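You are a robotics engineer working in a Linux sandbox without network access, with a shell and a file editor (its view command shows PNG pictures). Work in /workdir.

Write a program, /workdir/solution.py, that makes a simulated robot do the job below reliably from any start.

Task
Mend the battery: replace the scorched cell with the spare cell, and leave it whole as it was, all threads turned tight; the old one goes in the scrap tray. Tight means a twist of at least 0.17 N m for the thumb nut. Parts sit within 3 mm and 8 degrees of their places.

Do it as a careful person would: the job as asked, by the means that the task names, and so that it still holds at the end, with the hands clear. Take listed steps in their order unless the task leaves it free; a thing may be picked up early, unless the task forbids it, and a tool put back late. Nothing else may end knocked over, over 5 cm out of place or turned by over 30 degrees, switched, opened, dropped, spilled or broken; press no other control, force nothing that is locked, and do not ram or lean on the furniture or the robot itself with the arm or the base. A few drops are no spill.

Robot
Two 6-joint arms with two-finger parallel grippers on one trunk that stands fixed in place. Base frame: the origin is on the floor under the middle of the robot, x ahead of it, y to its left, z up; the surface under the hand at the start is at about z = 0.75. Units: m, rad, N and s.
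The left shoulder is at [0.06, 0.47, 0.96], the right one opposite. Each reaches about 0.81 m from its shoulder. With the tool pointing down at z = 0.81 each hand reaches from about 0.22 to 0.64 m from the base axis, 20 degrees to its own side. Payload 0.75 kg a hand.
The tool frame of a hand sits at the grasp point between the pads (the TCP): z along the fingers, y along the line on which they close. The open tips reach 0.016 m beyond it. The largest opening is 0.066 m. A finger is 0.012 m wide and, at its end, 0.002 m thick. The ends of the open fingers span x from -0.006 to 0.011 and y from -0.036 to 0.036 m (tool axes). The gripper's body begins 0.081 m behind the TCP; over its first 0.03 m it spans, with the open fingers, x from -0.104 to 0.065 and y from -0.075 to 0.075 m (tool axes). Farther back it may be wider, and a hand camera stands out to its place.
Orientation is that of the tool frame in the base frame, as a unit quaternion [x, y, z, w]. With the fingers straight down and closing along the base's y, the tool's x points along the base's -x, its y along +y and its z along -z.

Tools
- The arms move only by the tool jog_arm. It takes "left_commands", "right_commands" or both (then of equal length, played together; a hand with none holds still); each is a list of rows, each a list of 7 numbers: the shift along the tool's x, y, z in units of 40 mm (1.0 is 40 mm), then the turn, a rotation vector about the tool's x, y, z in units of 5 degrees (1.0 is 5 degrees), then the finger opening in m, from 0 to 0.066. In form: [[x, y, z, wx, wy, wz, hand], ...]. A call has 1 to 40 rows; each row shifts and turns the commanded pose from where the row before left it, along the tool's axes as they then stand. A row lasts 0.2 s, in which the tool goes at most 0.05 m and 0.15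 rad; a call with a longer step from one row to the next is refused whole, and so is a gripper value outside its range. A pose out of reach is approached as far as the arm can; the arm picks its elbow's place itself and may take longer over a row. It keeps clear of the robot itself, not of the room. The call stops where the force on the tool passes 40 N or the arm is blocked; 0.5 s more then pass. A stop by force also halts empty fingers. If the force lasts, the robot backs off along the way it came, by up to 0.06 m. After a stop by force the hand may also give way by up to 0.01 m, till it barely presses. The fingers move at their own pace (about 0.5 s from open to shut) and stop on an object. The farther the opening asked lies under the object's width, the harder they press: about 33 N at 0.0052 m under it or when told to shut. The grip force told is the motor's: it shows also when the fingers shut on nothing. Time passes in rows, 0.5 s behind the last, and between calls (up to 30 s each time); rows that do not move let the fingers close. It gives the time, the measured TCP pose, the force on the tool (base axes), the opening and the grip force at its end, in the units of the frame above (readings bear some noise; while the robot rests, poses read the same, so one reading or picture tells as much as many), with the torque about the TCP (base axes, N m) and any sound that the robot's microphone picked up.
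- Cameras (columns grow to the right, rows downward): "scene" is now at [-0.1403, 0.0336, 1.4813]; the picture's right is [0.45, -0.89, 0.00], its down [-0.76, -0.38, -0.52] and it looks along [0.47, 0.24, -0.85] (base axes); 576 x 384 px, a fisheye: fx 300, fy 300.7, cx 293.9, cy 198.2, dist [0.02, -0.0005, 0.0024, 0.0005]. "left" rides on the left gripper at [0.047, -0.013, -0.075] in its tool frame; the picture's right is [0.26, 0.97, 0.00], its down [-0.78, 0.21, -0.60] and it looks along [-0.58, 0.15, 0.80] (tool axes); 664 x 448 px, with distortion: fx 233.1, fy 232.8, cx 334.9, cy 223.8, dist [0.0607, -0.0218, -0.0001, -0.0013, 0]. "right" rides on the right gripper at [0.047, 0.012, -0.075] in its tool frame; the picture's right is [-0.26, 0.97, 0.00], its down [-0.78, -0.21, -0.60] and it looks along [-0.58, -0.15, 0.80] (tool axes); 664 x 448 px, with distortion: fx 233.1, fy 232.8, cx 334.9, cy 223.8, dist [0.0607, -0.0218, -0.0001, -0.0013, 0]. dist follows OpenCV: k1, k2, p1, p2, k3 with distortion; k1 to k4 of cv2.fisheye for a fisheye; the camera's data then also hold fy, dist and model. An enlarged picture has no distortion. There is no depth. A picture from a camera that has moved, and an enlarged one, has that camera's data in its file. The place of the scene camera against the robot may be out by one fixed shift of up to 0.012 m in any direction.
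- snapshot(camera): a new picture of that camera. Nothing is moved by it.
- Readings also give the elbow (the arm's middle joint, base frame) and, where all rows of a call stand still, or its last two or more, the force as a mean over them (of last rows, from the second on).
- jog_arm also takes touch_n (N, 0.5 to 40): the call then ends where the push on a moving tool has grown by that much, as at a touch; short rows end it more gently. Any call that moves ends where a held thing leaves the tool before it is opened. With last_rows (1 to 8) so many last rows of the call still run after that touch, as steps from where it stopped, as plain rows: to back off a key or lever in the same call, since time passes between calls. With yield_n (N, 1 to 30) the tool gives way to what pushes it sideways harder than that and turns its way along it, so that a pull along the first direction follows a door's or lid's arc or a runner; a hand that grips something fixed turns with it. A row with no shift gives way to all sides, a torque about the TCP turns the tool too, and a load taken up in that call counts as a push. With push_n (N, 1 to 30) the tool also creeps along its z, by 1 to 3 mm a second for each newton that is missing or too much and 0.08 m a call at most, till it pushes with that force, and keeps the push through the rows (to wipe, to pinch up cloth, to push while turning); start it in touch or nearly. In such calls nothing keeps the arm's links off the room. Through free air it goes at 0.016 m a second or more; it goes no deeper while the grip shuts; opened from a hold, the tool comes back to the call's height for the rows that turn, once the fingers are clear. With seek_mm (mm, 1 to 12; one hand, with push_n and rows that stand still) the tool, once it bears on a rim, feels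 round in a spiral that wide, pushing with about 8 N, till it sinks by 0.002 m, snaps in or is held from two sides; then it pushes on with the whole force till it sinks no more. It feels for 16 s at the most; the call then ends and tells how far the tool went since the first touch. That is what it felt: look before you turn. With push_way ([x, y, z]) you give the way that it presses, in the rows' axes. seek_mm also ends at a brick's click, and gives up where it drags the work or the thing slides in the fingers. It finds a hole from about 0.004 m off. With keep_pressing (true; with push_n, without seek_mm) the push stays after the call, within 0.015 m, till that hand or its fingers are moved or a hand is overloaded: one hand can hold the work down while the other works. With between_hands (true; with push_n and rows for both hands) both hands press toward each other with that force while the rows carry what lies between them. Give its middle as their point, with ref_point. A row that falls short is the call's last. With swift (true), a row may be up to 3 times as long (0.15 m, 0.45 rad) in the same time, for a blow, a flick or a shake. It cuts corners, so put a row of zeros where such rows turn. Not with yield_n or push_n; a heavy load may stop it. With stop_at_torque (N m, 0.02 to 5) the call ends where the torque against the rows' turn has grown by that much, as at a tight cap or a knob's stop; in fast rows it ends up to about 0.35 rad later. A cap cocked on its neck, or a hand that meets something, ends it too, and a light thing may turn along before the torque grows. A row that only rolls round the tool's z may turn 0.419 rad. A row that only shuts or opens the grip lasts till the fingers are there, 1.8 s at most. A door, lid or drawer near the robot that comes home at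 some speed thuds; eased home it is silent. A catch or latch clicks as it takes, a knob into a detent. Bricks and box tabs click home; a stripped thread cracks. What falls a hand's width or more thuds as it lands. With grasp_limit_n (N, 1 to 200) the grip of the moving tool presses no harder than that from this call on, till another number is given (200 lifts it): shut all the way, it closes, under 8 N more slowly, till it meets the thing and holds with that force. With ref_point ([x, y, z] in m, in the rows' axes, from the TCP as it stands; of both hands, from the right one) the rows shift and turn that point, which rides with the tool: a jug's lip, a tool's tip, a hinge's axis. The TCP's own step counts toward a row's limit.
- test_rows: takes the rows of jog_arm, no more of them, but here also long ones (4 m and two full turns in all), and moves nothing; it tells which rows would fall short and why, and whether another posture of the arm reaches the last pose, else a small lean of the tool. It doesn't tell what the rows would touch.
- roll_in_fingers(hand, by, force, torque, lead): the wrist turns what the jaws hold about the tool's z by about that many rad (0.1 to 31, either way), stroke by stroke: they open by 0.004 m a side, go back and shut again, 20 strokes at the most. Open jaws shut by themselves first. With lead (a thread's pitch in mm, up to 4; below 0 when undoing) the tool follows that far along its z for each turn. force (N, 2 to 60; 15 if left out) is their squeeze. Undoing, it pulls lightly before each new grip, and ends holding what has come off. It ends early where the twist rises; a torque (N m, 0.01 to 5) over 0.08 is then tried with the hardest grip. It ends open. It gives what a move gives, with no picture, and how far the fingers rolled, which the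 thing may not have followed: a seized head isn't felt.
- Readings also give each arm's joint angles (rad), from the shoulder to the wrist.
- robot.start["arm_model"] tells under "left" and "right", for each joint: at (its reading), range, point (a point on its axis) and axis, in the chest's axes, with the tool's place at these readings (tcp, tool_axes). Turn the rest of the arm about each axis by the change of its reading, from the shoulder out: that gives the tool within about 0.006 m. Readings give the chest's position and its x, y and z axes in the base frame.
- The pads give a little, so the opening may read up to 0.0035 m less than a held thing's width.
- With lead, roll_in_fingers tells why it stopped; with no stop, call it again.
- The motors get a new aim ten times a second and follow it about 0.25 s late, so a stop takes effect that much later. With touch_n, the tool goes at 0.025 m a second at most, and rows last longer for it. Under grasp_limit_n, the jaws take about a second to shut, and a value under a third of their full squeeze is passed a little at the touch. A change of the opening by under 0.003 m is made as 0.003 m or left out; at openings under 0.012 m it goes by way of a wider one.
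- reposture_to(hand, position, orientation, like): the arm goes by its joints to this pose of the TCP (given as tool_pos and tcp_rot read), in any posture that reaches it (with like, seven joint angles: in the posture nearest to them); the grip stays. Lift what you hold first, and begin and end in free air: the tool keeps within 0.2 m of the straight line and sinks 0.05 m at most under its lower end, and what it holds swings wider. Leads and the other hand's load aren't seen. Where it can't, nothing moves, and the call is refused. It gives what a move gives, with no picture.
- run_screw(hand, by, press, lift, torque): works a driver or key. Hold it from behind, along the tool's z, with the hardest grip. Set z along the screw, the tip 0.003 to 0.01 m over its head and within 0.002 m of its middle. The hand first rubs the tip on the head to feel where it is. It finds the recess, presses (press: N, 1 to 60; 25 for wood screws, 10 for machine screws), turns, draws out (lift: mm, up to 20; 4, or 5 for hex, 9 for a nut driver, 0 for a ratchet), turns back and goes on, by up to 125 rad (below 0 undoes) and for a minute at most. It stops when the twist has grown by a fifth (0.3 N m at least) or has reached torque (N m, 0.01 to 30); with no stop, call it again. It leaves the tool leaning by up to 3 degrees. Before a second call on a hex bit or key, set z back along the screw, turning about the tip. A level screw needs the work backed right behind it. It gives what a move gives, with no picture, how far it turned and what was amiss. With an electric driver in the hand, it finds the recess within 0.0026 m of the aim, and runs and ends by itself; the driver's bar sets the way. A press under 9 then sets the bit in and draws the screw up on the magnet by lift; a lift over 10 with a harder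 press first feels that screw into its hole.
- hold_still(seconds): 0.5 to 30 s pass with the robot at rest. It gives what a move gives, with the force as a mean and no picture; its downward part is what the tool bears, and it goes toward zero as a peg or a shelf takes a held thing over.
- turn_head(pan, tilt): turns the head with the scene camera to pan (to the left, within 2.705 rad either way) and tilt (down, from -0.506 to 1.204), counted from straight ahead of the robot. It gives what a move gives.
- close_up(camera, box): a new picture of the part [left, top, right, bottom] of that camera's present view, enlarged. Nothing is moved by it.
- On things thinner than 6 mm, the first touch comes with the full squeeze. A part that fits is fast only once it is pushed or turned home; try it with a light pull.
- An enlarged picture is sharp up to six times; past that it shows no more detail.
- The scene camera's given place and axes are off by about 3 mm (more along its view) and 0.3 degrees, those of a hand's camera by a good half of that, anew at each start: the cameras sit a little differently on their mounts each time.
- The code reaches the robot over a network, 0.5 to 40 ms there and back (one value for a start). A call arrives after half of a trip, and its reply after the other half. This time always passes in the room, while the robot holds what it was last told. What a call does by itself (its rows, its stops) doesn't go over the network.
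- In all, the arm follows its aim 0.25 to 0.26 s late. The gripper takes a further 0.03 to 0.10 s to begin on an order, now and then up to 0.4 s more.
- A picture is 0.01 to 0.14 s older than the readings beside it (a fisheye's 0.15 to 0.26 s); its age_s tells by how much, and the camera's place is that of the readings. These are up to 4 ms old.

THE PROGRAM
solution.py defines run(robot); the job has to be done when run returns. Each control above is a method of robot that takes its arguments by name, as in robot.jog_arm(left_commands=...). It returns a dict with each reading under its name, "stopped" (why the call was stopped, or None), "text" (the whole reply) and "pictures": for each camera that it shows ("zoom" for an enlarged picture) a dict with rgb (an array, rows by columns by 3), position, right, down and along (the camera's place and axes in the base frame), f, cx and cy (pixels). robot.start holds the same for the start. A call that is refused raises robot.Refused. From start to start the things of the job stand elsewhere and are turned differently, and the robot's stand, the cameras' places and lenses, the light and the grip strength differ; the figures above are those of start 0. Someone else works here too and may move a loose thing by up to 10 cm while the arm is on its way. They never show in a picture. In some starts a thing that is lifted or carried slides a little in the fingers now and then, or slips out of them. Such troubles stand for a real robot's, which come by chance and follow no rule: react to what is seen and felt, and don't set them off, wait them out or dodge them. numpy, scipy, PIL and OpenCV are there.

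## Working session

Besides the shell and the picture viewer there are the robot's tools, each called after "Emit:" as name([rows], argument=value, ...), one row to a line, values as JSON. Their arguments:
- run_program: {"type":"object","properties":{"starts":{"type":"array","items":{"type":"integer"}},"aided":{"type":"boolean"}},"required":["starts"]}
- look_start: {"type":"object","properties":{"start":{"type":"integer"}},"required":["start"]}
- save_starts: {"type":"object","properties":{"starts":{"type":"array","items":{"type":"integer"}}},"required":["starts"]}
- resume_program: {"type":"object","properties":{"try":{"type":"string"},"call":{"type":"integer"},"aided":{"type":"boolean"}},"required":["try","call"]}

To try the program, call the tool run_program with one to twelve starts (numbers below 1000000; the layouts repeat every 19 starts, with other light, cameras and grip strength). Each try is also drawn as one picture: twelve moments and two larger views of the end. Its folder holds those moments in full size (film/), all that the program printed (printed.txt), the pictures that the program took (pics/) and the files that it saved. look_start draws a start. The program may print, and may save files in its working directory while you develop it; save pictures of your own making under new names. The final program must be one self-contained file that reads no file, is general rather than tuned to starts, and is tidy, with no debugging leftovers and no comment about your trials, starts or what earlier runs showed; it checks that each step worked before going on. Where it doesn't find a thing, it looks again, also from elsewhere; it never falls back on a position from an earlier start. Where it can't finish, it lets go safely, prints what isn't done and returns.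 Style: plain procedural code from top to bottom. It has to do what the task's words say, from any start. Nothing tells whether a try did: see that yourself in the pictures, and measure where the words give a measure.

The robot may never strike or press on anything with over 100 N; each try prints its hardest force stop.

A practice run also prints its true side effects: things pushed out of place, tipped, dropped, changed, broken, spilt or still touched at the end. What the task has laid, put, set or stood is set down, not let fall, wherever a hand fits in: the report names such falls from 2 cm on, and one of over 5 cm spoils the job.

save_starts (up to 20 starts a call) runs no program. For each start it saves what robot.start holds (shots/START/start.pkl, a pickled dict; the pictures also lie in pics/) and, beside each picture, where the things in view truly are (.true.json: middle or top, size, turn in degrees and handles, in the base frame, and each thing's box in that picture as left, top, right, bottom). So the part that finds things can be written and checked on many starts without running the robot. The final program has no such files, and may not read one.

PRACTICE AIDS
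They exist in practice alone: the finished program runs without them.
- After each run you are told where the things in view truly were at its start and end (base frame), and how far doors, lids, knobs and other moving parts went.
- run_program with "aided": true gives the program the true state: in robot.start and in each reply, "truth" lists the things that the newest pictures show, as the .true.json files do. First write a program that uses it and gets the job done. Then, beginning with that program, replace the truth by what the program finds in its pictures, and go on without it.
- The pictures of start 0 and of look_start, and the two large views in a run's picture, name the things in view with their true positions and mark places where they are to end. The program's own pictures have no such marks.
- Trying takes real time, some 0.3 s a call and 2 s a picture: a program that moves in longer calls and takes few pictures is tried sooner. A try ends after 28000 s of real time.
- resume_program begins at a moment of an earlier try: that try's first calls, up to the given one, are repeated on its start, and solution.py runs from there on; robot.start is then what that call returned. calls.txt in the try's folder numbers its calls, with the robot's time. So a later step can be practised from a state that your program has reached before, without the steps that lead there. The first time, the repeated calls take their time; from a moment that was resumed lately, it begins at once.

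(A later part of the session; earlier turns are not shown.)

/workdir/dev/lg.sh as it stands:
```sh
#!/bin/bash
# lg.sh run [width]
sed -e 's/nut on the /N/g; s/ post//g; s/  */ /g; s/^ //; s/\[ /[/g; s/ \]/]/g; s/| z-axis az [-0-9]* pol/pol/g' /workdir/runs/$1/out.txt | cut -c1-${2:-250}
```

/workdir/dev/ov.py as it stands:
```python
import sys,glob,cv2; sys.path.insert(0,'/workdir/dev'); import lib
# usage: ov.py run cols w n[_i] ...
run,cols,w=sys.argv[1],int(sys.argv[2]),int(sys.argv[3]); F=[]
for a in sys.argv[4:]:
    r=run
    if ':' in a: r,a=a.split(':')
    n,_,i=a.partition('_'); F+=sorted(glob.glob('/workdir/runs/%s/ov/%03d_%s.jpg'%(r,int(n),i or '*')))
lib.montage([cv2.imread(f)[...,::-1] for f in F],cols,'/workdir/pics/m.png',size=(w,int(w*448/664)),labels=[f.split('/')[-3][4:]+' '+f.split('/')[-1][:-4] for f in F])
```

Emit:
run_program(starts=[1,10,4,14,17,8])

```text
start 1: the program ran to its end; ended at 393 s after 370 calls; force stops 0; side effects: bp nut1 is still touched; picture: runs/016_start1/film.png
truly, at the start (base frame, m): spare cell middle [0.27, -0.058, 0.788], turned -102.0 degrees; contact board middle [0.35, -0.06, 0.842], turned -90.0 degrees; pack cover middle [0.35, -0.06, 0.837], turned -90.0 degrees; thumb nut middle [0.35, 0.028, 0.848], turned -90.0 degrees; thumb nut middle [0.35, -0.148, 0.848], turned -90.0 degrees; scrap top [0.348, 0.28, 0.754], turned -78.0 degrees; scrap tray middle [0.348, 0.28, 0.764], turned -78.0 degrees; repair board middle [0.33, -0.03, 0.76], turned -90.0 degrees; battery pack holder middle [0.35, -0.06, 0.801], turned -90.0 degrees; barrel power plug middle [0.52, 0.097, 0.761], turned -124.0 degrees; barrel power jack middle [0.546, 0.079, 0.76], turned -124.0 degrees; taped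 wire joint middle [0.541, 0.046, 0.755], turned -104.0 degrees; motor power cord middle [0.513, 0.292, 0.758]; red spare wire middle [0.58, 0.084, 0.759]; orange extension wire middle [0.584, 0.083, 0.76]; brown extension wire middle [0.585, 0.081, 0.76]
truly, at the end (base frame, m): lithium cell middle [0.35, -0.004, 0.798], turned -90.0 degrees; lithium cell middle [0.35, -0.042, 0.798], turned -90.0 degrees; spare cell middle [0.27, -0.058, 0.788], turned -102.0 degrees; lithium cell middle [0.35, -0.118, 0.798], turned -90.0 degrees; contact board middle [0.35, -0.061, 0.842], turned -90.0 degrees; pack cover middle [0.35, -0.061, 0.837], turned -90.0 degrees; thumb nut middle [0.284, 0.023, 0.801], turned 6.0 degrees; scorched cell middle [0.35, -0.08, 0.798], turned -90.0 degrees; scrap top [0.348, 0.28, 0.754], turned -78.0 degrees; repair board middle [0.33, -0.03, 0.76], turned -90.0 degrees; battery pack holder middle [0.35, -0.061, 0.801], turned -90.0 degrees; taped wire joint middle [0.541, 0.046, 0.755], turned -104.0 degrees; scrap tray middle [0.348, 0.28, 0.764], turned -78.0 degrees; yellow link wire middle [0.581, -0.044, 0.755]; white return wire middle [0.588, -0.022, 0.754]; table tennis ball middle [0.587, -0.13, 0.816], turned -90.0 degrees
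truly, parts that move: bench power switch turns from -10 (shut) to 10 (open) degrees: 10 at the start, 10 to 10 on the way, 10 at the end
checkpoint found 12
checkpoint nut0 93
checkpoint nut1 259
checkpoint open 301
checkpoint closed 355
EXC Mishap('the nut on the black post is not where it was thought to be', 'nut on the black post')

start 10: the program ran to its end; ended at 885 s after 556 calls; force stops 0; side effects: none; picture: runs/016_start10/film.png
truly, at the start (base frame, m): lithium cell middle [0.45, -0.053, 0.798], turned -90.0 degrees; lithium cell middle [0.45, -0.091, 0.798], turned -90.0 degrees; spare cell middle [0.464, 0.154, 0.759], turned 180.0 degrees; lithium cell middle [0.45, -0.167, 0.798], turned -90.0 degrees; contact board middle [0.45, -0.11, 0.842], turned -90.0 degrees; pack cover middle [0.45, -0.11, 0.837], turned -90.0 degrees; thumb nut middle [0.45, -0.022, 0.848], turned -90.0 degrees; thumb nut middle [0.45, -0.198, 0.848], turned -90.0 degrees; scorched cell middle [0.45, -0.129, 0.798], turned -90.0 degrees; scrap top [0.403, 0.262, 0.754], turned -96.0 degrees; scrap tray middle [0.403, 0.262, 0.764], turned -96.0 degrees; battery pack holder middle [0.45, -0.11, 0.801], turned -90.0 degrees; repair board middle [0.43, -0.08, 0.76], turned -90.0 degrees; motor power cord middle [0.613, 0.242, 0.758]; barrel power plug middle [0.62, 0.047, 0.761], turned -124.0 degrees
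truly, at the end (base frame, m): lithium cell middle [0.418, -0.057, 0.798], turned -77.0 degrees; lithium cell middle [0.426, -0.094, 0.798], turned -77.0 degrees; spare cell middle [0.464, 0.154, 0.759], turned 180.0 degrees; contact board middle [0.43, -0.112, 0.842], turned -77.0 degrees; pack cover middle [0.43, -0.112, 0.837], turned -77.0 degrees; thumb nut middle [0.411, -0.026, 0.848], turned -56.0 degrees; thumb nut middle [0.449, -0.198, 0.848], turned -170.0 degrees; scrap top [0.403, 0.262, 0.754], turned -96.0 degrees; battery pack holder middle [0.43, -0.112, 0.801], turned -78.0 degrees; repair board middle [0.431, -0.081, 0.76], turned -90.0 degrees; barrel power plug middle [0.62, 0.047, 0.761], turned -124.0 degrees; taped wire joint middle [0.641, -0.004, 0.755], turned -104.0 degrees; barrel power jack middle [0.646, 0.029, 0.76], turned -124.0 degrees; red spare wire middle [0.68, 0.034, 0.759]; orange extension wire middle [0.684, 0.033, 0.76]; brown extension wire middle [0.685, 0.031, 0.76]
checkpoint found 19
checkpoint nut0 190
checkpoint nut1 277
checkpoint open 307
checkpoint closed 348
checkpoint tight0 432
EXC Mishap('the nut on the red post did not go down tight', 'nut on the red post')

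start 4: the program ran to its end; ended at 249 s after 204 calls; force stops 0; side effects: none; picture: runs/016_start4/film.png
truly, at the start (base frame, m): spare cell middle [0.307, 0.08, 0.788], turned -179.0 degrees; contact board middle [0.35, -0.06, 0.842], turned -90.0 degrees; pack cover middle [0.35, -0.06, 0.837], turned -90.0 degrees; thumb nut middle [0.35, 0.028, 0.848], turned -90.0 degrees; thumb nut middle [0.35, -0.148, 0.848], turned -90.0 degrees; scrap top [0.276, 0.273, 0.754], turned -103.0 degrees; battery pack holder middle [0.35, -0.06, 0.801], turned -90.0 degrees; repair board middle [0.33, -0.03, 0.76], turned -90.0 degrees; table tennis ball middle [0.587, -0.13, 0.816], turned -90.0 degrees; small plastic cup middle [0.587, -0.13, 0.774], turned -90.0 degrees; yellow link wire middle [0.581, -0.044, 0.755]; taped wire joint middle [0.541, 0.046, 0.755], turned -104.0 degrees; white return wire middle [0.588, -0.023, 0.754]; scrap tray middle [0.276, 0.273, 0.764], turned -103.0 degrees; barrel power plug middle [0.52, 0.097, 0.761], turned -124.0 degrees; barrel power jack middle [0.546, 0.079, 0.76], turned -124.0 degrees
truly, at the end (base frame, m): spare cell middle [0.307, 0.08, 0.788], turned -179.0 degrees; contact board middle [0.351, -0.061, 0.842], turned -90.0 degrees; pack cover middle [0.352, -0.061, 0.844], turned -92.0 degrees; thumb nut middle [0.375, 0.124, 0.762], turned -136.0 degrees; thumb nut middle [0.285, 0.044, 0.762], turned -46.0 degrees; scrap top [0.276, 0.273, 0.754], turned -103.0 degrees; battery pack holder middle [0.351, -0.06, 0.801], turned -90.0 degrees; repair board middle [0.33, -0.03, 0.76], turned -90.0 degrees; table tennis ball middle [0.587, -0.13, 0.816], turned -90.0 degrees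; taped wire joint middle [0.541, 0.046, 0.755], turned -104.0 degrees; barrel power plug middle [0.52, 0.097, 0.761], turned -124.0 degrees; spare wire connector middle [0.543, 0.061, 0.753], turned -149.0 degrees; yellow link wire middle [0.581, -0.044, 0.755]; small plastic cup middle [0.587, -0.13, 0.774], turned -90.0 degrees; barrel power jack middle [0.546, 0.079, 0.76], turned -124.0 degrees; white return wire middle [0.588, -0.023, 0.754]
truly, parts that move: bench power switch turns from -10 (shut) to 10 (open) degrees: 10 at the start, 10 to 10 on the way, 10 at the end
checkpoint found 12
checkpoint nut0 96
checkpoint nut1 202
EXC Mishap('the board is not where it was thought to be', 'board')

start 14: the program ran to its end; ended at 508 s after 447 calls; force stops 0; side effects: none; picture: runs/016_start14/film.png
truly, at the start (base frame, m): lithium cell middle [0.4, -0.141, 0.798], turned -90.0 degrees; spare cell middle [0.366, -0.012, 0.788], turned 66.0 degrees; contact board middle [0.4, -0.16, 0.842], turned -90.0 degrees; pack cover middle [0.4, -0.16, 0.837], turned -90.0 degrees; thumb nut middle [0.4, -0.072, 0.848], turned -90.0 degrees; thumb nut middle [0.4, -0.248, 0.848], turned -90.0 degrees; scorched cell middle [0.4, -0.179, 0.798], turned -90.0 degrees; scrap top [0.352, 0.167, 0.754], turned -69.0 degrees; scrap tray middle [0.352, 0.167, 0.764], turned -69.0 degrees; battery pack holder middle [0.4, -0.16, 0.801], turned -90.0 degrees; repair board middle [0.38, -0.13, 0.76], turned -90.0 degrees; motor power cord middle [0.563, 0.192, 0.758]; barrel power plug middle [0.57, -0.003, 0.761], turned -124.0 degrees; barrel power jack middle [0.596, -0.021, 0.76], turned -124.0 degrees; table tennis ball middle [0.637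, -0.23, 0.816], turned -90.0 degrees; red spare wire middle [0.63, -0.016, 0.759]
truly, at the end (base frame, m): lithium cell middle [0.398, -0.103, 0.798], turned -88.0 degrees; lithium cell middle [0.4, -0.141, 0.798], turned -88.0 degrees; spare cell middle [0.367, -0.011, 0.788], turned 66.0 degrees; lithium cell middle [0.403, -0.216, 0.798], turned -88.0 degrees; contact board middle [0.401, -0.16, 0.842], turned -88.0 degrees; pack cover middle [0.401, -0.159, 0.837], turned -88.0 degrees; thumb nut middle [0.397, -0.071, 0.848], turned 24.0 degrees; thumb nut middle [0.404, -0.247, 0.848], turned -16.0 degrees; scorched cell middle [0.401, -0.178, 0.798], turned -88.0 degrees; scrap top [0.352, 0.167, 0.754], turned -69.0 degrees; battery pack holder middle [0.401, -0.159, 0.801], turned -88.0 degrees; repair board middle [0.381, -0.129, 0.76], turned -90.0 degrees; barrel power plug middle [0.57, -0.003, 0.761], turned -124.0 degrees; taped wire joint middle [0.591, -0.054, 0.755], turned -104.0 degrees; spare wire connector middle [0.593, -0.039, 0.753], turned -149.0 degrees; barrel power jack middle [0.596, -0.021, 0.76], turned -124.0 degrees
truly, parts that move: bench power switch turns from -10 (shut) to 10 (open) degrees: 10 at the start, 10 to 10 on the way, 10 at the end
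checkpoint found 12
checkpoint nut0 81
checkpoint nut1 174
checkpoint open 204
checkpoint closed 277
checkpoint tight0 371
checkpoint tight1 447

start 17: the program ran to its end; ended at 657 s after 569 calls; force stops 0; side effects: none; picture: runs/016_start17/film.png
truly, at the start (base frame, m): spare cell middle [0.39, 0.052, 0.782], turned -13.0 degrees; contact board middle [0.5, -0.11, 0.842], turned -90.0 degrees; pack cover middle [0.5, -0.11, 0.837], turned -90.0 degrees; thumb nut middle [0.5, -0.022, 0.848], turned -90.0 degrees; thumb nut middle [0.5, -0.198, 0.848], turned -90.0 degrees; scrap top [0.476, 0.214, 0.754], turned -79.0 degrees; battery pack leaflet middle [0.484, -0.579, 0.883], turned -91.0 degrees; scrap tray middle [0.476, 0.214, 0.764], turned -79.0 degrees; cleaning cloth middle [0.45, -0.918, 0.753], its own corners [[0.342, -0.827, 0.756], [0.357, -1.025, 0.754], [0.556, -1.009, 0.753], [0.541, -0.81, 0.753]], 100% lying open; repair board middle [0.48, -0.08, 0.76], turned -90.0 degrees; battery pack holder middle [0.5, -0.11, 0.801], turned -90.0 degrees; barrel power plug middle [0.67, 0.047, 0.761], turned -124.0 degrees; motor power cord middle [0.663, 0.242, 0.758]
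truly, at the end (base frame, m): lithium cell middle [0.483, -0.053, 0.798], turned -84.0 degrees; lithium cell middle [0.487, -0.09, 0.798], turned -84.0 degrees; spare cell middle [0.39, 0.052, 0.782], turned -13.0 degrees; contact board middle [0.489, -0.109, 0.842], turned -84.0 degrees; pack cover middle [0.49, -0.109, 0.837], turned -84.0 degrees; thumb nut middle [0.354, 0.099, 0.756], turned -97.0 degrees; thumb nut middle [0.497, -0.2, 0.853], turned -20.0 degrees; scorched cell middle [0.491, -0.128, 0.798], turned -84.0 degrees; scrap top [0.476, 0.214, 0.754], turned -79.0 degrees; battery pack holder middle [0.489, -0.109, 0.801], turned -84.0 degrees; repair board middle [0.481, -0.079, 0.76], turned -90.0 degrees; table tennis ball middle [0.737, -0.18, 0.816], turned -90.0 degrees; small plastic cup middle [0.737, -0.18, 0.774], turned -90.0 degrees; yellow link wire middle [0.731, -0.094, 0.755]; white return wire middle [0.738, -0.072, 0.754]; taped wire joint middle [0.691, -0.004, 0.755], turned -104.0 degrees
checkpoint found 12
checkpoint nut0 257
checkpoint nut1 430
checkpoint open 465
checkpoint closed 512
EXC Mishap('the nut on the black post is not where it was thought to be', 'nut on the black post')

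start 8: the program ran to its end; ended at 11 s after 8 calls; force stops 0; side effects: none; picture: runs/016_start8/film.png
truly, at the start (base frame, m): spare cell middle [0.317, 0.079, 0.788], turned 47.0 degrees; lithium cell middle [0.4, -0.067, 0.798], turned -90.0 degrees; contact board middle [0.4, -0.01, 0.842], turned -90.0 degrees; pack cover middle [0.4, -0.01, 0.837], turned -90.0 degrees; thumb nut middle [0.4, 0.078, 0.848], turned -90.0 degrees; thumb nut middle [0.4, -0.098, 0.848], turned -90.0 degrees; scorched cell middle [0.4, -0.029, 0.798], turned -90.0 degrees; scrap top [0.331, 0.344, 0.754], turned -78.0 degrees; battery pack holder middle [0.4, -0.01, 0.801], turned -90.0 degrees; repair board middle [0.38, 0.02, 0.76], turned -90.0 degrees; table tennis ball middle [0.637, -0.08, 0.816], turned -90.0 degrees; scrap tray middle [0.331, 0.344, 0.764], turned -78.0 degrees; small plastic cup middle [0.637, -0.08, 0.774], turned -90.0 degrees; taped wire joint middle [0.591, 0.096, 0.755], turned -104.0 degrees; yellow link wire middle [0.631, 0.006, 0.755]; barrel power plug middle [0.57, 0.147, 0.761], turned -124.0 degrees
truly, at the end (base frame, m): spare cell middle [0.317, 0.079, 0.788], turned 47.0 degrees; lithium cell middle [0.4, -0.067, 0.798], turned -90.0 degrees; contact board middle [0.4, -0.01, 0.842], turned -90.0 degrees; pack cover middle [0.4, -0.01, 0.837], turned -90.0 degrees; thumb nut middle [0.4, 0.078, 0.848], turned -90.0 degrees; thumb nut middle [0.4, -0.098, 0.848], turned -90.0 degrees; scrap top [0.331, 0.344, 0.754], turned -78.0 degrees; battery pack leaflet middle [0.395, -0.467, 0.883], turned -91.0 degrees; scrap tray middle [0.331, 0.344, 0.764], turned -78.0 degrees
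EXC RuntimeError('the mat was not found')
```

```bash
cd /workdir; tail -qn1 runs/016_*/out.txt; dev/lg.sh 016_start14 230 | awk '$1>=174 && $1<=280' | grep -v "grip\|travel\| move" | cut -c1-215
```

```text
 370  392.6 END real 903 cpu 33
 556  884.6 END real 1988 cpu 45
 447  508.1 END real 1218 cpu 41
 569  656.9 END real 1559 cpu 43
 204  248.8 END real 548 cpu 21
   8   11.2 END real 18 cpu 1
174 218.6 look#45 right d [-1.5 0.1 -0.1 0.1 -0.3 -0.7] holder[0.9 -0.8 0. -0. 0. -0.9] Nblack[-1.1 -1.2 -0. -0. 0. 5.6] | mat 68/76 holder 98/123 cover 20/28 Nblack 97/117
174 218.6 CHECKPOINT nut1 calls 174
174 218.6 PLAN board 35 right from (403.9 -159.1 860.5 yaw -0 lean 0 q [41 40 76 2 65 42]) to mat (260.5 -190.0 779.5 yaw -0 lean -0 q [53 32 110 2 38 53]) True cpu 0.5
174 218.6 REACH right board
176 222.4 look#46 right d [1.7 -0.6 0.9 0.3 0.6 0.2] holder[0.8 0. -0. -0. -0. 0.3] board[0.2 0.2 0.8 0.1 -0. -0.2] Nblack[1.3 0. 0. -0. -0. -0.1] spare[-1.2 1.1 0. 0. 0. -0.1] | mat 72/74 holder 272/301 board 95/11
178 223.6 look#47 right d [0.4 0.4 0.1 -0.1 0.1 0.] | mat 78/79 holder 274/306 board 94/111 cover 70/75 Nblack 60/61 spare 25/25
181 225.6 look#48 right d [0.4 0.6 0.1 -0.1 0.1 -0.] Nblack[-0. 0.2 0. -0. -0. 0.7] | mat 37/37 holder 329/413 board 219/233 cover 100/102 Nblack 55/61
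184 228.8 LIFT board
188 230.7 look#49 right d [-1. -0.8 -0.1 0. -0.4 -0.1] board[-0.2 -0.4 -0.2 0. -0.8 -0.1] Nblack[0. -0.2 0. -0. -0. 0.6] | mat 86/92 holder 330/360 first 0/4 fourth 0/4 board 48/48 cover 89/101 Nblack 61/61 spare 30
188 230.7 SET_DOWN right board mat
190 234.6 look#50 right d [-0.6 -0.1 1.2 1. 0.7 0.8] holder[1.5 0. -0. -0. -0. -0.9] | mat 12/12 holder 183/196 fourth 40/47 board 49/49 cover 90/92
191 234.6 look#51 right d [0.1 -0.2 0.2 0.1 0.1 0.1] | mat 12/12 holder 181/195 fourth 40/47 board 49/49 cover 90/92
196 236.9 look#52 right d [0.4 0.3 -2. -0.5 -0.5 -0.3] holder[-1.6 -0.2 0. 0. 0. 0.5] board[-0.5 0. -0.2 0.1 -1.2 0.2] | mat 10/10 holder 158/172 fourth 20/26 board 48/48 cover 80/125
200 238.3 look#53 right d [0.4 0.3 -0.3 -0.2 0.1 -0.2] | mat 11/11 holder 161/175 fourth 12/20 board 47/47 cover 103/123
200 238.3 RELEASE right board
204 242.1 look#54 right d [0.6 0.5 0.8 -0.3 0.1 -0.3] board[1.5 2.5 -0. 0. -0. -0.5] | mat 18/20 holder 323/353 third 0/92 fourth 32/45 board 213/240 cover 100/156 Nblack 13/23
204 242.1 CHECKPOINT open calls 204
212 250.8 look#56 right d [-0.1 -1.9 0.1 0.4 0.2 0.3] holder[0.1 -0.8 0. 0. -0. -0.2] | mat 163/196 holder 479/857 first 16/193 second 0/79 third 0/126 fourth 2/35 Nred 37/38
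216 253.6 look#57 right d [0.1 1.5 0.3 -0.2 -0.3 -0.3] holder[-0.2 1.1 -0. 0. -0. -0.] | mat 155/185 holder 440/676 first 23/42 second 6/59 third 0/178 fourth 0/75 cover 13/31 Nblack 25/30
216 253.6 PLAN board 1 right from (262.0 -187.5 779.5 yaw -1 lean -0 q [54 33 110 1 38 56]) to holder (404.6 -158.6 860.5 yaw -0 lean 0 q [42 40 77 1 64 43]) True cpu 0.0
216 253.6 REACH right board
218 257.4 look#58 right d [-0.2 0.3 -0.2 -0.1 0.3 -0.1] | mat 40/42 holder 431/474 second 33/45 third 0/91 fourth 32/47 board 95/111 cover 76/122 Nblack 45/62
220 258.6 look#59 right d [-0.1 0.1 -0.1 -0.1 -0. 0.1] | mat 18/19 holder 325/352 third 0/93 fourth 30/47 board 95/111 cover 69/112 Nblack 13/23
223 260.5 look#60 right d [-0.2 -0.3 -0.3 -0. 0.1 0.2] holder[-0.7 0.5 0. -0. 0. 0.2] | mat 17/17 holder 297/321 third 0/27 fourth 15/24 board 224/233 cover 114/146 Nblack 12/18
225 262.6 LIFT board
229 264.6 look#61 right d [-1.2 -0.4 2.3 1.1 0.2 0.4] holder[1.9 0.3 -0. -0. -0. -1.4] | mat 15/15 holder 176/194 fourth 38/47 board 48/48 cover 114/119
229 264.6 SET_DOWN right board holder
231 268.1 look#62 right d [0.8 0.5 -1.9 -1.3 -0.8 -0.6] holder[-1.2 -0.5 -0. 0. 0. 1.2] Nblack[-0.4 0.4 0. -0. 0. 1.1] | mat 56/58 holder 305/336 first 0/4 board 48/48 cover 61/66 Nblack 59/61
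232 268.1 look#63 right d [-0.1 -0.2 0. 0. -0. 0.] Nblack[-0. -0.1 0. 0. 0. 1.] | mat 56/58 holder 304/337 first 0/4 board 48/48 cover 61/66 Nblack 59/61
239 272.2 look#64 right d [0.8 1.1 0.1 -0.2 0.4 -0.1] holder[0.3 0.8 0. 0. 0. -0.] Nblack[0.2 0.4 0. -0. 0. 1.2] | mat 70/71 holder 315/343 board 48/48 cover 87/91 Nblack 58/62 spare 9/9
243 273.6 look#65 right d [0.5 1. -0.2 -0.2 0. 0.1] Nblack[0.1 0.4 0. -0. 0. 0.8] | mat 77/88 holder 312/343 board 48/48 cover 82/89 Nblack 59/62 spare 22/23
249 276.8 look#66 right d [-0.6 -0.7 0.3 0.4 -0.2 -0.1] Nblack[-0.1 -0.4 0. -0. 0. 0.8] | mat 84/86 holder 318/345 board 48/48 cover 82/86 Nblack 59/61 spare 19/21
255 280.1 look#67 right d [0. -0.5 -0. -0. 0. -0.] Nblack[-0.1 -0.2 0. -0. -0. 1.] | mat 86/87 holder 310/345 board 48/48 cover 83/89 Nblack 60/60 spare 18/19
259 281.8 look#68 right d [-0.1 -0.1 -0.2 -0. 0.1 0.1] | mat 65/67 holder 307/338 board 48/48 cover 80/85 Nblack 59/61
268 287.7 look#69 right d [0.2 0.5 0.2 -0.1 -0.2 0.1] | mat 84/88 holder 314/346 board 48/48 cover 84/89 Nblack 56/60 spare 17/19
273 291.0 look#70 right d [0.3 0.7 -0.1 0. 0.4 -0.1] | mat 65/65 holder 316/428 board 48/48 cover 78/81 Nblack 53/60
273 291.0 RELEASE right board
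277 295.3 look#71 right d [-0.3 -1.6 -0. 0.2 -0.1 0.1] holder[-0.2 -0.7 -0. 0. -0. 0.] board[0.2 0.2 1.2 0.3 0.1 -0.2] Nblack[0.1 -0.5 0. -0. 0. -0.2] | mat 80/82 holder 330/362 board 223/241 cover 105/110 Nblack 59
277 295.3 CHECKPOINT closed calls 277
277 295.3 ROOM Nblack right [0. -32.9 195.1]
277 295.3 PLAN Nblack 1 right from (340.4 -250.8 776.5 yaw 0 lean -0 q [37 34 108 1 38 38]) to holder (402.4 -246.4 866.6 yaw -165 lean -0 q [32 30 92 1 59 -162]) True cpu 0.5
277 295.3 REACH right Nblack
279 300.3 look#72 right d [-1.2 0.3 -0.3 -0.1 -0.1 0.] holder[-1.4 0.2 0. -0. -0. 0.2] Nblack[-1. 0.1 0. -0. -0. -0.1] | mat 82/91 holder 173/193 fourth 14/27 cover 40/41 Nblack 52/62
```

```bash
cd /workdir; python dev/ov.py 016_start14 3 600 55_1 56 57 49_1 49_2
```

```text
(no output)
```

View /workdir/pics/m.png

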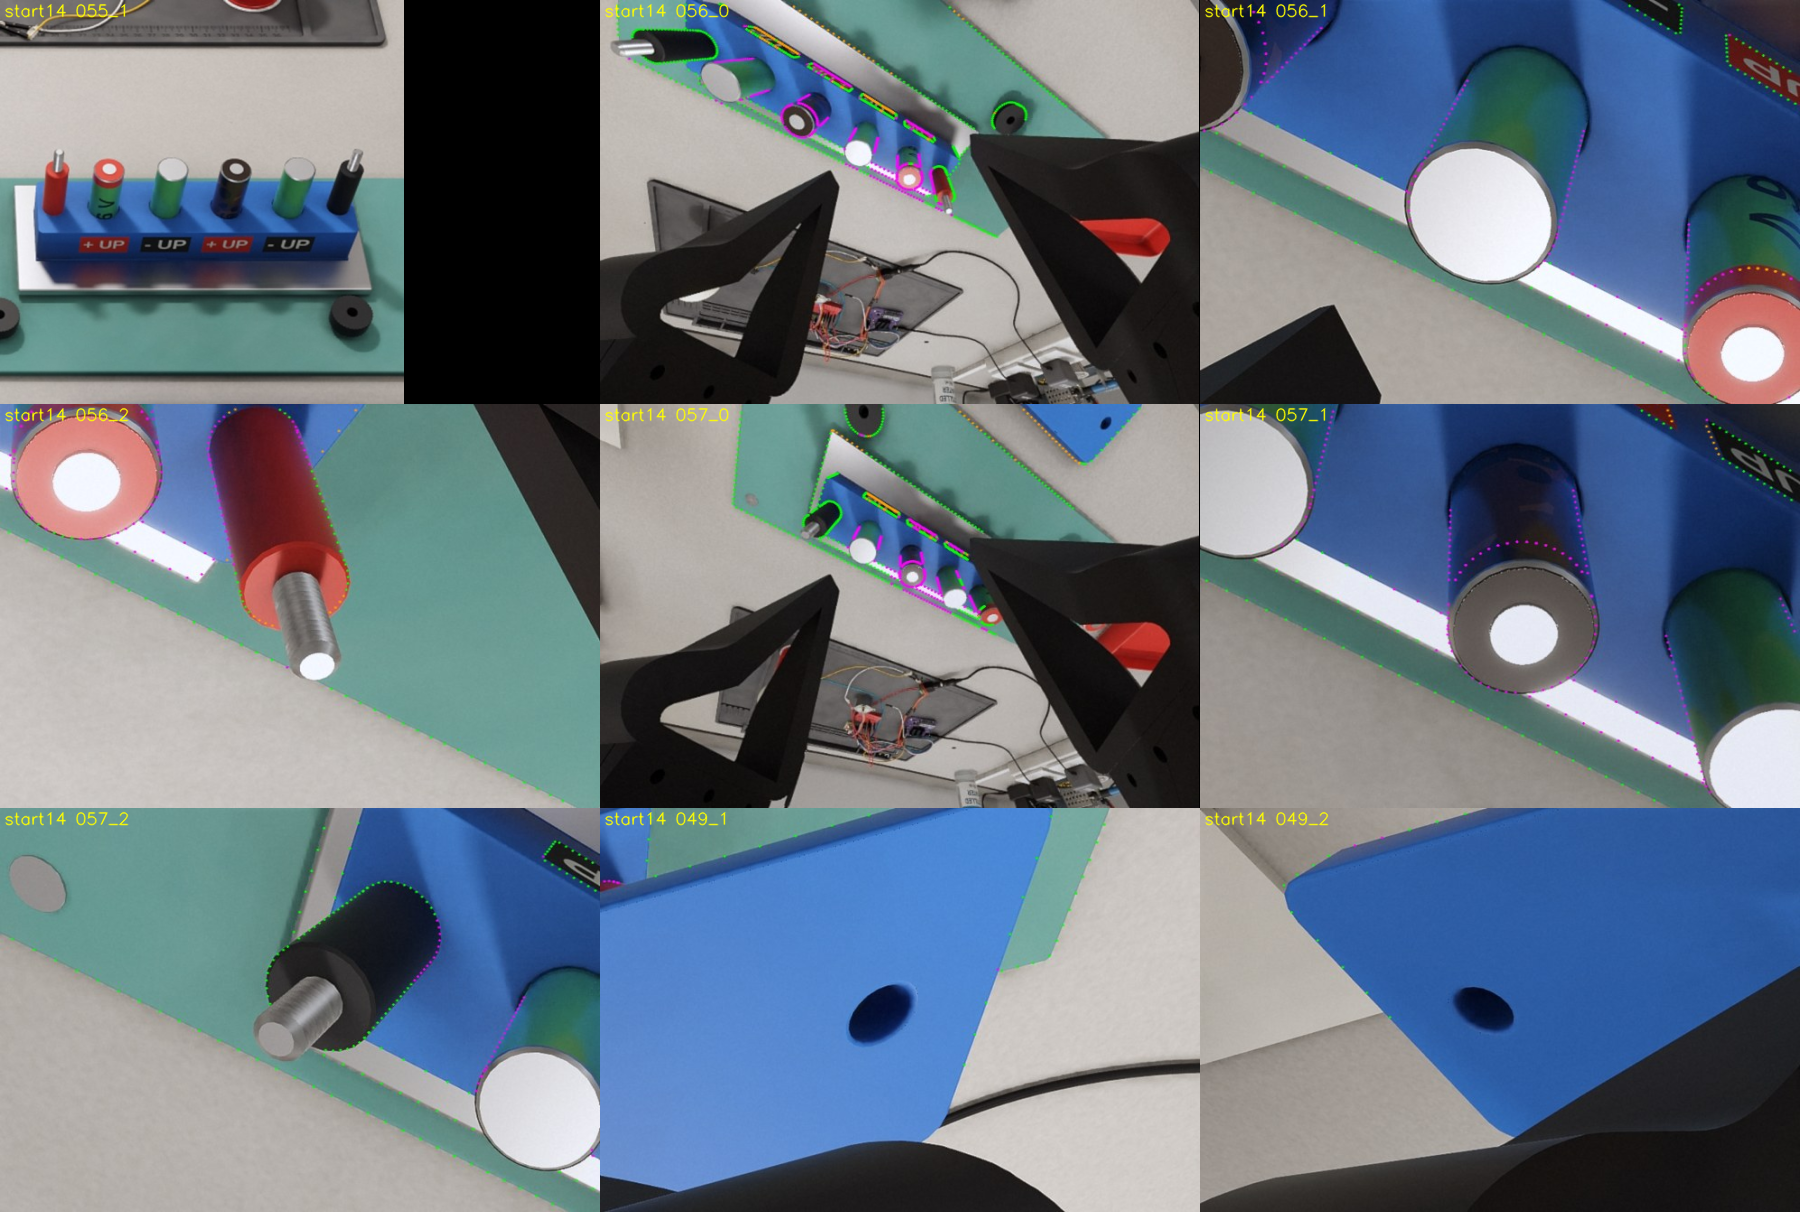

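```bash
cd /workdir; dev/lg.sh 016_start1 230 | awk '$1>=93 && $1<=200' | grep -v "grip\|travel" | sed 's/| mat.*cover/| cover/; s/ pack (.*//' | cut -c1-175 | head -70
```

```text
93 128.8 look#23 left d [0.2 0.6 0.2 -0.1 0. -0.] holder[-0.8 -2.8 -0. -0. -0. -1.3] Nred[-0.2 0.6 0. -0. -0. 2.2] | cover 8/9 Nred 114/119
93 128.8 CHECKPOINT nut0 calls 93
93 128.8 UNSCREW Nblack
93 128.8 ROOM Nblack right [0. 36.9 144.9]
93 128.8 REACH right Nblack
94 134.2 move left 5 miss [-1.6 -2.4 -4. -0.3 0.1 0.1] F [0.6 0.6 -5.7] Tz 0.05 gap 39.7 
95 138.8 move right 5 miss [-1.4 0.9 4.5 0.1 0. -0.] F [0.9 0.9 4.4] Tz 0.02 gap 65.9 
96 138.8 look#24 right d [-0.7 0.9 -0.6 -0.3 0.1 -0.] holder[0.8 3.6 -0. -0. 0. 1.6] spare[-0.1 -0.6 0. 0. -0. 0.7] | cover 36/37 Nblack 52/58 spare 113/143
97 140.1 move right 1 miss [1.9 -1.2 0.9 -0.1 0. 0.] F [-3.4 -4.3 1.8] Tz 0.04 gap 40.1 
98 140.1 look#25 right d [-0.6 0.5 0.1 -0.1 -0.2 0.1] holder[-0.5 0. -0. -0. 0. 0.1] spare[-0.3 -0.2 0. 0. -0. 1.1] | cover 27/29 Nblack 58/62 spare 117/146
99 142.0 move right 2 miss [0.3 0.7 0.1 0. 0. -0.] F [1.5 1.7 4.7] Tz -0.00 gap 40.1 {'pace': 0.008}
101 142.0 look#26 right d [0.2 -0.7 -0.9 -0. 0. 0.2] spare[0. -0.8 0. 0. -0. 1.7] | cover 27/37 Nblack 108/115 spare 107/145
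104 145.9 sweep 0 37 -> 145 miss [0.3 -0. -0.8 -0.1 0.1 1.3] F [0.5 1.3 -0.5] Tz 0.09 gap 23.6 h -0.1
106 148.6 sweep 0 145 -> 37 miss [0.2 1.4 -0.9 0. 0.1 2.1] F [-1.5 -2.1 0.4] Tz 0.04 gap 39.5 h 0.2
108 148.6 look#27 right d [-0.1 -0.4 0. 0.3 0. -0.2] spare[-0. 0.1 0. 0. -0. 2.4] | cover 34/34 Nblack 110/113 spare 114/150
110 151.6 sweep 0 37 -> 145 miss [-0. 0.8 -0.9 0.2 0.1 1.7] F [-2.7 -2.2 1.2] Tz 0.05 gap 23.6 h 0.1
112 154.3 sweep 0 145 -> 37 miss [0.6 1.9 -1.2 0.5 -0.1 2.1] F [1.3 1.1 0.2] Tz 0.00 gap 39.5 h 0.4
114 154.3 look#28 right d [0. 0.2 0.5 -0.1 0.1 0.] spare[0.1 0.2 0. 0. -0. 1.8] | cover 28/30 Nblack 107/110 spare 115/148
115 155.6 move right 1 miss [0.1 1.3 -0.7 0.1 0.1 0.] F [6.1 5.2 -3.5] Tz -0.03 gap 39.5 {'pace': 0.01}
116 156.5 move right 1 miss [-0.1 0.9 -0.6 0.1 0.1 0.] F [6.3 7.2 -3.7] Tz 0.03 gap 39.5 {'pace': 0.01}
119 160.1 sweep 0 37 -> 145 miss [0.4 0. -0.8 -0. -0.1 -0.4] F [0. 0.2 -0.1] Tz 0.02 gap 23.8 h 0.5
121 162.7 sweep 0 145 -> 37 miss [0.1 -0.2 -2. -0. -0.1 0.5] F [4.5 6.7 -0.7] Tz -0.03 gap 39.7 h 0.8
123 162.7 look#29 right d [0.2 -0.3 0. 0.2 0. -0.1] spare[0.1 -0. 0. 0. -0. 1.7] | cover 39/39 Nblack 107/114 spare 117/147
124 164.0 move right 1 miss [0.2 -1.1 -0.1 -0.2 0.1 -0.1] F [1. 0.8 -3.7] Tz 0.03 gap 39.7 {'pace': 0.01}
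125 164.9 move right 1 miss [1.4 0.2 -0.1 0.1 -0.2 0.] F [-0.3 -1.7 0.] Tz 0.03 gap 39.7 {'pace': 0.01}
126 165.9 move right 1 miss [1.1 0.4 0. 0.1 -0.2 0.] F [4.7 5.4 -1.6] Tz 0.00 gap 39.7 {'pace': 0.01}
127 166.8 move right 1 miss [-1.1 -1.3 0.1 -0.3 0.2 -0.1] F [-1.1 -0.6 -2.9] Tz -0.01 gap 39.7 {'pace': 0.01}
128 167.8 move right 1 miss [0.1 0. 0.2 0.1 0. -0.1] F [-2.2 -1.3 -0.1] Tz -0.03 gap 39.7 {'pace': 0.01}
131 171.3 sweep 0 37 -> 145 miss [-0.2 0.7 0.3 0.2 -0. -0.2] F [1.1 1.5 -0.3] Tz 0.01 gap 23.4 h 0.9
133 174.1 sweep 0 145 -> 37 miss [-0.4 0.8 0.1 0.1 -0.1 0.5] F [1.3 2. -0.6] Tz 0.05 gap 40.3 h 1.2
135 174.1 look#30 right d [-0.1 -0. -0. -0. 0. -0.] spare[-0.1 0. 0. 0. -0. 2.6] | cover 41/43 Nblack 108/113 spare 113/147
137 177.1 sweep 0 37 -> 145 miss [0.4 0.3 0.5 -0. -0.1 -0.6] F [1.1 0.2 -0.7] Tz 0.05 gap 23.8 h 1.2
139 179.8 sweep 0 145 -> 37 miss [-0.1 0.5 -0.3 0.2 -0.2 0.6] F [1.3 1.7 0.] Tz -0.02 gap 39.7 h 1.5
141 179.8 look#31 right d [0.2 0.2 -0.1 -0. -0. -0.] spare[0.1 0.2 0. 0. -0. 1.6] | cover 40/41 Nblack 109/113 spare 115/149
143 183.2 sweep 0 37 -> 145 miss [0.2 0.5 -0.2 0. -0.3 -0.5] F [1. -0.5 -0.8] Tz 0.07 gap 23.6 h 1.5
145 185.9 sweep 0 145 -> 37 miss [-0.4 1. -0.4 0.2 -0.2 0.3] F [-1. -1.1 -2.3] Tz -0.01 gap 39.5 h 1.8
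147 185.9 look#32 right d [-0.2 0.1 0.3 -0. 0.1 0.] spare[-0. 0.1 0. 0. -0. 1.1] | cover 38/40 Nblack 110/117 spare 112/149
149 188.9 sweep 0 37 -> 145 miss [0.2 0.5 0. -0.1 -0.1 -0.3] F [1.6 0.5 2.2] Tz 0.02 gap 23.4 h 1.9
151 191.6 sweep 0 145 -> 37 miss [-0.6 1.2 -0.2 0.1 -0. 0.5] F [1.3 1.8 -0.3] Tz 0.01 gap 40.5 h 2.2
153 191.6 look#33 right d [0.2 -0.3 0. 0.2 -0.1 -0.] spare[-0.1 0. 0. 0. -0. 0.9] | cover 38/40 Nblack 107/115 spare 111/148
155 194.6 sweep 0 37 -> 145 miss [0.2 0.4 0.2 0.3 -0.3 -0.4] F [0. -1.6 1.6] Tz 0.03 gap 23.8 h 2.3
157 197.6 sweep 0 145 -> 37 miss [-0.3 1.3 -0.3 0.4 -0.3 0.5] F [1.1 1.9 -0.1] Tz -0.03 gap 39.7 h 2.6
159 197.6 look#34 right d [-0. -0.2 0. 0. 0.1 0.] spare[0. 0.1 0. 0. -0. 1.4] | cover 37/39 Nblack 107/113 spare 109/148
161 200.6 sweep 0 37 -> 145 miss [0.2 0.4 -0.2 0.3 -0.1 -0.5] F [3. 2.6 1.4] Tz 0.03 gap 23.2 h 2.5
163 203.3 sweep 0 145 -> 37 miss [-0.6 1.2 -0.2 0.4 -0.2 0.6] F [0. 0. -0.4] Tz -0.02 gap 40.3 h 2.8
165 203.3 look#35 right d [0. 0.1 0. -0.1 0.1 -0.] | cover 37/40 Nblack 110/117 spare 114/145
167 206.3 sweep 0 37 -> 145 miss [0.3 0.2 -0.3 0.1 -0. 0.1] F [-1.1 -1.1 3.1] Tz -0.02 gap 23.8 h 2.9
169 209.2 sweep 0 145 -> 37 miss [-0.8 1.5 -0.5 0.3 -0. 0.3] F [2.5 2.1 0.1] Tz -0.01 gap 39.7 h 3.2
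171 209.2 look#36 right d [0.4 -0. 0.3 0.1 -0. -0.] spare[0. 0.3 0. 0. -0. 0.5] | cover 37/39 Nblack 103/115 spare 113/144
172 210.4 move right 1 miss [-0. 0.9 -0.3 0.4 0.1 -0.] F [-0.5 -0.2 -1.3] Tz 0.03 gap 39.7 {'pace': 0.01}
175 214.0 sweep 0 37 -> 145 miss [0.7 0.3 0. 0.1 -0.1 -0.7] F [2.7 2.7 0.6] Tz 0.06 gap 23.8 h 3.4
177 216.7 sweep 0 145 -> 37 miss [-1.2 1. -0.6 0.1 -0. 0.2] F [1. 0.7 0.4] Tz -0.03 gap 39.7 h 3.7
179 216.7 look#37 right d [-0.2 -0.5 0.1 -0. 0. 0.1] | cover 38/42 Nblack 102/117 spare 116/145
181 219.7 sweep 0 37 -> 145 miss [1.2 -0.6 -0.1 0.2 -0.1 0.] F [5.1 3.6 1.6] Tz 0.03 gap 23.2 h 3.7
183 222.4 sweep 0 145 -> 37 miss [-0.6 0.8 -0.3 0.3 -0.1 0.6] F [5.1 4.5 -0.3] Tz 0.01 gap 40.3 h 4.0
185 222.4 look#38 right d [-0.3 0.1 -0. -0.1 -0.2 -0.] spare[-0.1 0.1 0. 0. -0. 0.6] | cover 32/42 Nblack 105/118 spare 112/145
187 225.4 sweep 0 37 -> 145 miss [0.2 -0.2 0.1 0.1 -0.3 -0.] F [1.3 -0.6 -0.3] Tz -0.02 gap 23.8 h 4.0
189 228.0 sweep 0 145 -> 37 miss [-2.2 1.4 -0.6 0.2 -0.2 0.6] F [1. 3.5 -1.2] Tz -0.07 gap 39.7 h 4.3
191 228.0 look#39 right d [0.3 0.1 -0.2 0. 0.1 0.] spare[0.1 -0. 0. 0. -0. 1.6] | cover 30/37 Nblack 103/117 spare 116/150
192 229.3 move right 1 miss [-1.2 -0.3 -0.7 -0.3 -0.2 0.2] F [-2.7 -2.7 -1.6] Tz 0.00 gap 39.7 {'pace': 0.01}
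193 230.2 move right 1 miss [-1.4 -0.2 -0.6 -0.2 0. 0.2] F [-6.4 -4.8 0.1] Tz -0.01 gap 39.7 {'pace': 0.01}
194 231.2 move right 1 miss [-0.2 0.1 0.3 -0. 0.1 0.1] F [-4.2 -4.2 -1.5] Tz -0.04 gap 39.7 {'pace': 0.01}
197 234.8 sweep 0 37 -> 145 miss [0.7 0.1 0.6 0. -0. -0.] F [0.8 2. -0.2] Tz -0.00 gap 23.4 h 4.3
199 234.8 look#40 right d [0.2 0.3 -0.5 0.1 1. -0.] holder[0.6 -0.1 0. 0. -0. -0.6] Nblack[0.6 0.3 -0.8 0.3 0.5 0.] spare[0.9 -0.1 -0. 0. 0. -0.3] | cover 14/17 Nblack 55/59 s
```

```bash
cd /workdir; f() { dev/lg.sh 016_start$1 330 | grep -v "^File\|^~\|^\^\|^raise\|^core\.\|^try\|^if \|^check\|^lift\|^side\|^tally\|^$\|Traceback\|^[a-z_]*(" | tail -$2 | sed 's/ spare\[[^]]*\]//; s/ pack (.*//' | cut -c1-230; echo; }; f 1 8; f 4 14; f 17 10; f 8 6
```

```text
363 387.2 move right 1 miss [0.5 -0.6 -0.3 0.1 0.3 -0.1] F [-0.5 -1.8 0.4] Tz 0.02 gap 39.9 {'pace': 0.01}
364 388.1 move right 1 miss [0.4 -1. -0.2 -0.1 -0.2 0.1] F [-4.7 -9.6 0.5] Tz 0.02 gap 39.9 {'pace': 0.01}
365 389.1 move right 1 miss [-0.4 -0. 0.2 -0.1 -0.2 0.1] F [-4.6 -11.4 2.] Tz 0.01 gap 39.9 {'pace': 0.01}
367 390.9 grip right 0 F [3. 7.3 0.8] Tz 0.05 gap 23.2
367 390.9 LIFT Nblack
368 392.6 move right 1 miss [-0.7 -0.6 -2.9 -0.3 0.1 0.] F [0.6 -0.8 -5.] Tz -0.04 gap 23.2 {'pace': 0.008, 'touching': True}
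370 392.6 look#86 right d [-0.1 -1. 1.3 0.4 0.4 0.] holder[0.4 -1.3 0. 0. 0. -0.] Nblack[-1.5 0.4 2.2 1.2 1. 0.] | mat 114/153 holder 89/91 first 11/26 cover 14/14 Nblack 21/58 spare 39/42
370 392.6 END real 903 cpu 33

195 240.7 look#47 right d [0. -0.2 0.1 0. -0.1 0.7] holder[1.3 0.1 -0. -0. 0. 0.5] Nblack[-0.1 0. -0.2 0.1 -1.1 -0.2] | mat 54/57 holder 109/142 third 0/5 Nblack 50/55
196 242.2 move right 1 miss [2.4 -1.2 0.6 -0.2 0. -0.1] F [-3.6 -8.3 3.7] Tz -0.01 gap 23.2 {'pace': 0.004, 'touching': True}
198 242.2 look#48 right d [0.1 -0.2 0.4 0.2 0.1 -0.1] Nblack[-0.2 0.1 -0.3 -0. -2.1 -0.1] | mat 51/55 holder 85/118 Nblack 52/60
198 242.2 RELEASE right Nblack
199 243.3 grip right 0.04 F [-6.3 -12.8 1.8] Tz 0.03 gap 40.1
200 245.1 move right 1 miss [1.1 -1.1 -1.5 -0.1 0.2 -0.] F [-0.3 -1. -5.3] Tz 0.03 gap 40.1 {'pace': 0.01}
202 245.1 look#49 right d [-0.7 0.4 0.1 -0.1 0.3 -0.3] holder[-0.9 -0.2 0. 0. 0. -0.2] Nblack[1.4 -1.5 -0. 0. -0. 4.3] | mat 60/88 holder 239/307 third 0/12 cover 0/13 Nred 18/21 Nblack 115/121 spare 55/93
202 245.1 CHECKPOINT nut1 calls 202
202 245.1 PLAN board 15 right from (344.4 -56.3 860.5 yaw -1 lean -0 q [55 47 64 0 68 59]) to mat (476.5 -100.0 779.5 yaw -1 lean -0 q [41 65 45 0 69 45]) True cpu 0.1
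202 245.1 REACH right board
202 245.1 travel right (344.4 -56.3 900.5 yaw -1 lean -0 q [55 44 61 0 74 59])
203 248.8 move right 5 miss [-0. 1. 0.9 0.2 0.1 0.2] F [8.2 11.8 -0.6] Tz -0.01 gap 65.9 
204 248.8 look#50 right d [-0.5 0.8 1.3 -0.3 -0.1 0.4] holder[1.4 0.8 0. 0. -0. 0.6] board[0.1 0. 1.2 0. 0.1 -0.3] Nred[0.2 1.4 -0. 0. 0. 0.7] | mat 86/87 holder 323/345 board 80/111 cover 13/84 Nred 57/62 spare 18/18
204 248.8 END real 548 cpu 21

561 646.0 look#123 right d [0.1 0. 0.2 -0. 0.1 -0.1] | mat 122/127 holder 149/158 board 113/124 cover 66/73 Nblack 67/67 spare 89/98
562 647.8 move right 1 miss [2.1 0.7 2.3 0. -0.1 -0.4] F [0.6 -0.5 9.2] Tz 0.04 gap 23.5 {'pace': 0.004, 'touching': True}
564 647.8 look#124 right d [-0.3 -0.1 0.2 -0. -0.1 -0.] | mat 120/129 holder 151/158 board 101/111 cover 72/78 Nblack 58/58 spare 52/55
564 647.8 TIGHTEN right Nblack
564 647.8 ROOM Nblack right [0. -33.1 194.9]
565 653.2 sweep 0 194 -> -33 miss [-0.1 -4.3 4. 2.8 -2.2 0.3] F [0.9 -0.4 12.5] Tz -0.05 gap 23.2 h 5.1
566 654.2 grip right 0.04 F [-1.3 -1.3 1.9] Tz -0.01 gap 40.3
567 656.9 sweep 0 -33 -> 195 miss [-2.1 -2. -0. 2.7 -2.1 -0.2] F [-2.7 -1. 2.] Tz 0.04 gap 40.3 h 4.5
569 656.9 look#125 right d [0.4 -0.4 -0.2 0. 0.1 0.1] Nblack[-0.1 -0.2 1.1 0. -0. -0.] | mat 126/143 holder 157/171 board 106/116 cover 68/83 Nblack 16/113 spare 32/38
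569 656.9 END real 1559 cpu 43

6 9.2 guess#2 mat False (0.0 0.0 9000.0 pol 0.0, x az 0.0) 
6 9.2 guess#3 mat False (0.0 0.0 9000.0 pol 0.0, x az -0.0) 
8 11.2 guess#4 mat False (0.0 0.0 9000.0 pol 0.0, x az -0.0) 
8 11.2 guess#5 mat False (0.0 0.0 9000.0 pol 0.0, x az 0.0) 
RuntimeError: the mat was not found
8 11.2 END real 18 cpu 1
```

```bash
cd /workdir; python dev/ov.py 016_start1 3 600 86 016_start4:50 016_start4:41_1 016_start17:124_1 016_start17:125_1 016_start8:0 016_start8:2 016_start8:4;  dev/lg.sh 016_start4 330 | awk '$1>=170 && $1<=190' | grep -v "grip\|travel" | sed 's/ spare\[[^]]*\]//; s/ pack (.*//' | cut -c1-200
```

```text
171 214.7 look#39 right d [0.7 0.7 0.1 0.1 -0.4 0.2] Nblack[0.2 0.2 0.6 -0.1 0. 0.] | mat 77/77 holder 172/226 cover 45/46 Nblack 100/109
173 218.3 sweep 0 31 -> 199 miss [0.3 0.4 -0.1 0.1 -0.3 0.4] F [-1.6 -2.3 1.4] Tz 0.01 gap 23.8 h 4.5
175 218.3 look#40 right d [-0.6 -0.7 -0. -0.1 0.4 -0.5] Nblack[-0.5 -0.3 -0.5 -0.2 0.4 0.] | mat 193/193 holder 93/98 board 119/125 cover 52/58 Nblack 55/61
177 222.1 sweep 0 199 -> 31 miss [-0.1 0. -0.4 0.2 0.1 0.4] F [-0.5 -1.1 1.3] Tz -0.02 gap 39.7 h 4.5
179 222.1 look#41 right d [0.6 0.8 0.1 -0. -0.4 0.5] Nblack[-0. 0.5 0.3 -0.1 -0. 0.] | mat 78/78 holder 177/226 cover 50/52 Nblack 106/115
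181 225.7 sweep 0 31 -> 199 miss [0.3 0.5 -0.6 0.1 -0.3 0.2] F [-2.6 -3.1 1.7] Tz 0.08 gap 23.2 h 4.8
183 225.7 look#42 right d [-0.7 -1. -0.3 0. 0.4 -0.1] holder[0.3 -0.5 -0. 0. -0. -0.3] Nblack[-0.1 -0. -0.6 0. 0.3 -0.] | mat 177/177 holder 93/97 board 120/125 cover 54/58 Nblack 49/54
183 225.7 COMES_OFF right Nblack
184 227.3 move right 1 miss [0.1 -0.9 -0.6 -0.1 -0. 0.1] F [-1.4 -0.2 -6.3] Tz 0.01 gap 23.2 {'pace': 0.004, 'touching': True}
186 227.3 look#43 right d [-0.1 0.3 -0. -0. -0. -0.] | mat 190/192 holder 92/96 board 119/125 cover 58/63 Nblack 47/51
186 227.3 LIFT Nblack
187 229.7 move right 1 miss [-0.4 -0.2 -0.5 -0. -0. -0.] F [-0.7 -1.3 -5.6] Tz 0.02 gap 23.2 {'pace': 0.008, 'touching': True}
189 229.7 look#44 right d [0. 0.2 0.4 -0.1 0.1 -0.1] holder[-0. 0.6 -0. -0. -0. -0.] Nblack[-0.2 -0. 0.3 -0.1 -0.9 -0.1] | mat 242/246 holder 89/91 board 114/122 cover 81/86 Nblack 54/55 spare 60/71
189 229.7 PLAN Nblack 80 right from (341.8 -144.9 910.8 yaw -161 lean -0 q [48 30 82 0 67 -147]) to mat (276.3 50.2 776.3 yaw 30 lean 1 q [66 68 41 1 72 40]) True cpu 1.1
189 229.7 SET_DOWN right Nblack mat
190 239.3 move right 5 miss [0.4 0.9 1.4 -0.2 -0.4 0.2] F [1.3 3.4 2.9] Tz -0.01 gap 23.2 
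```

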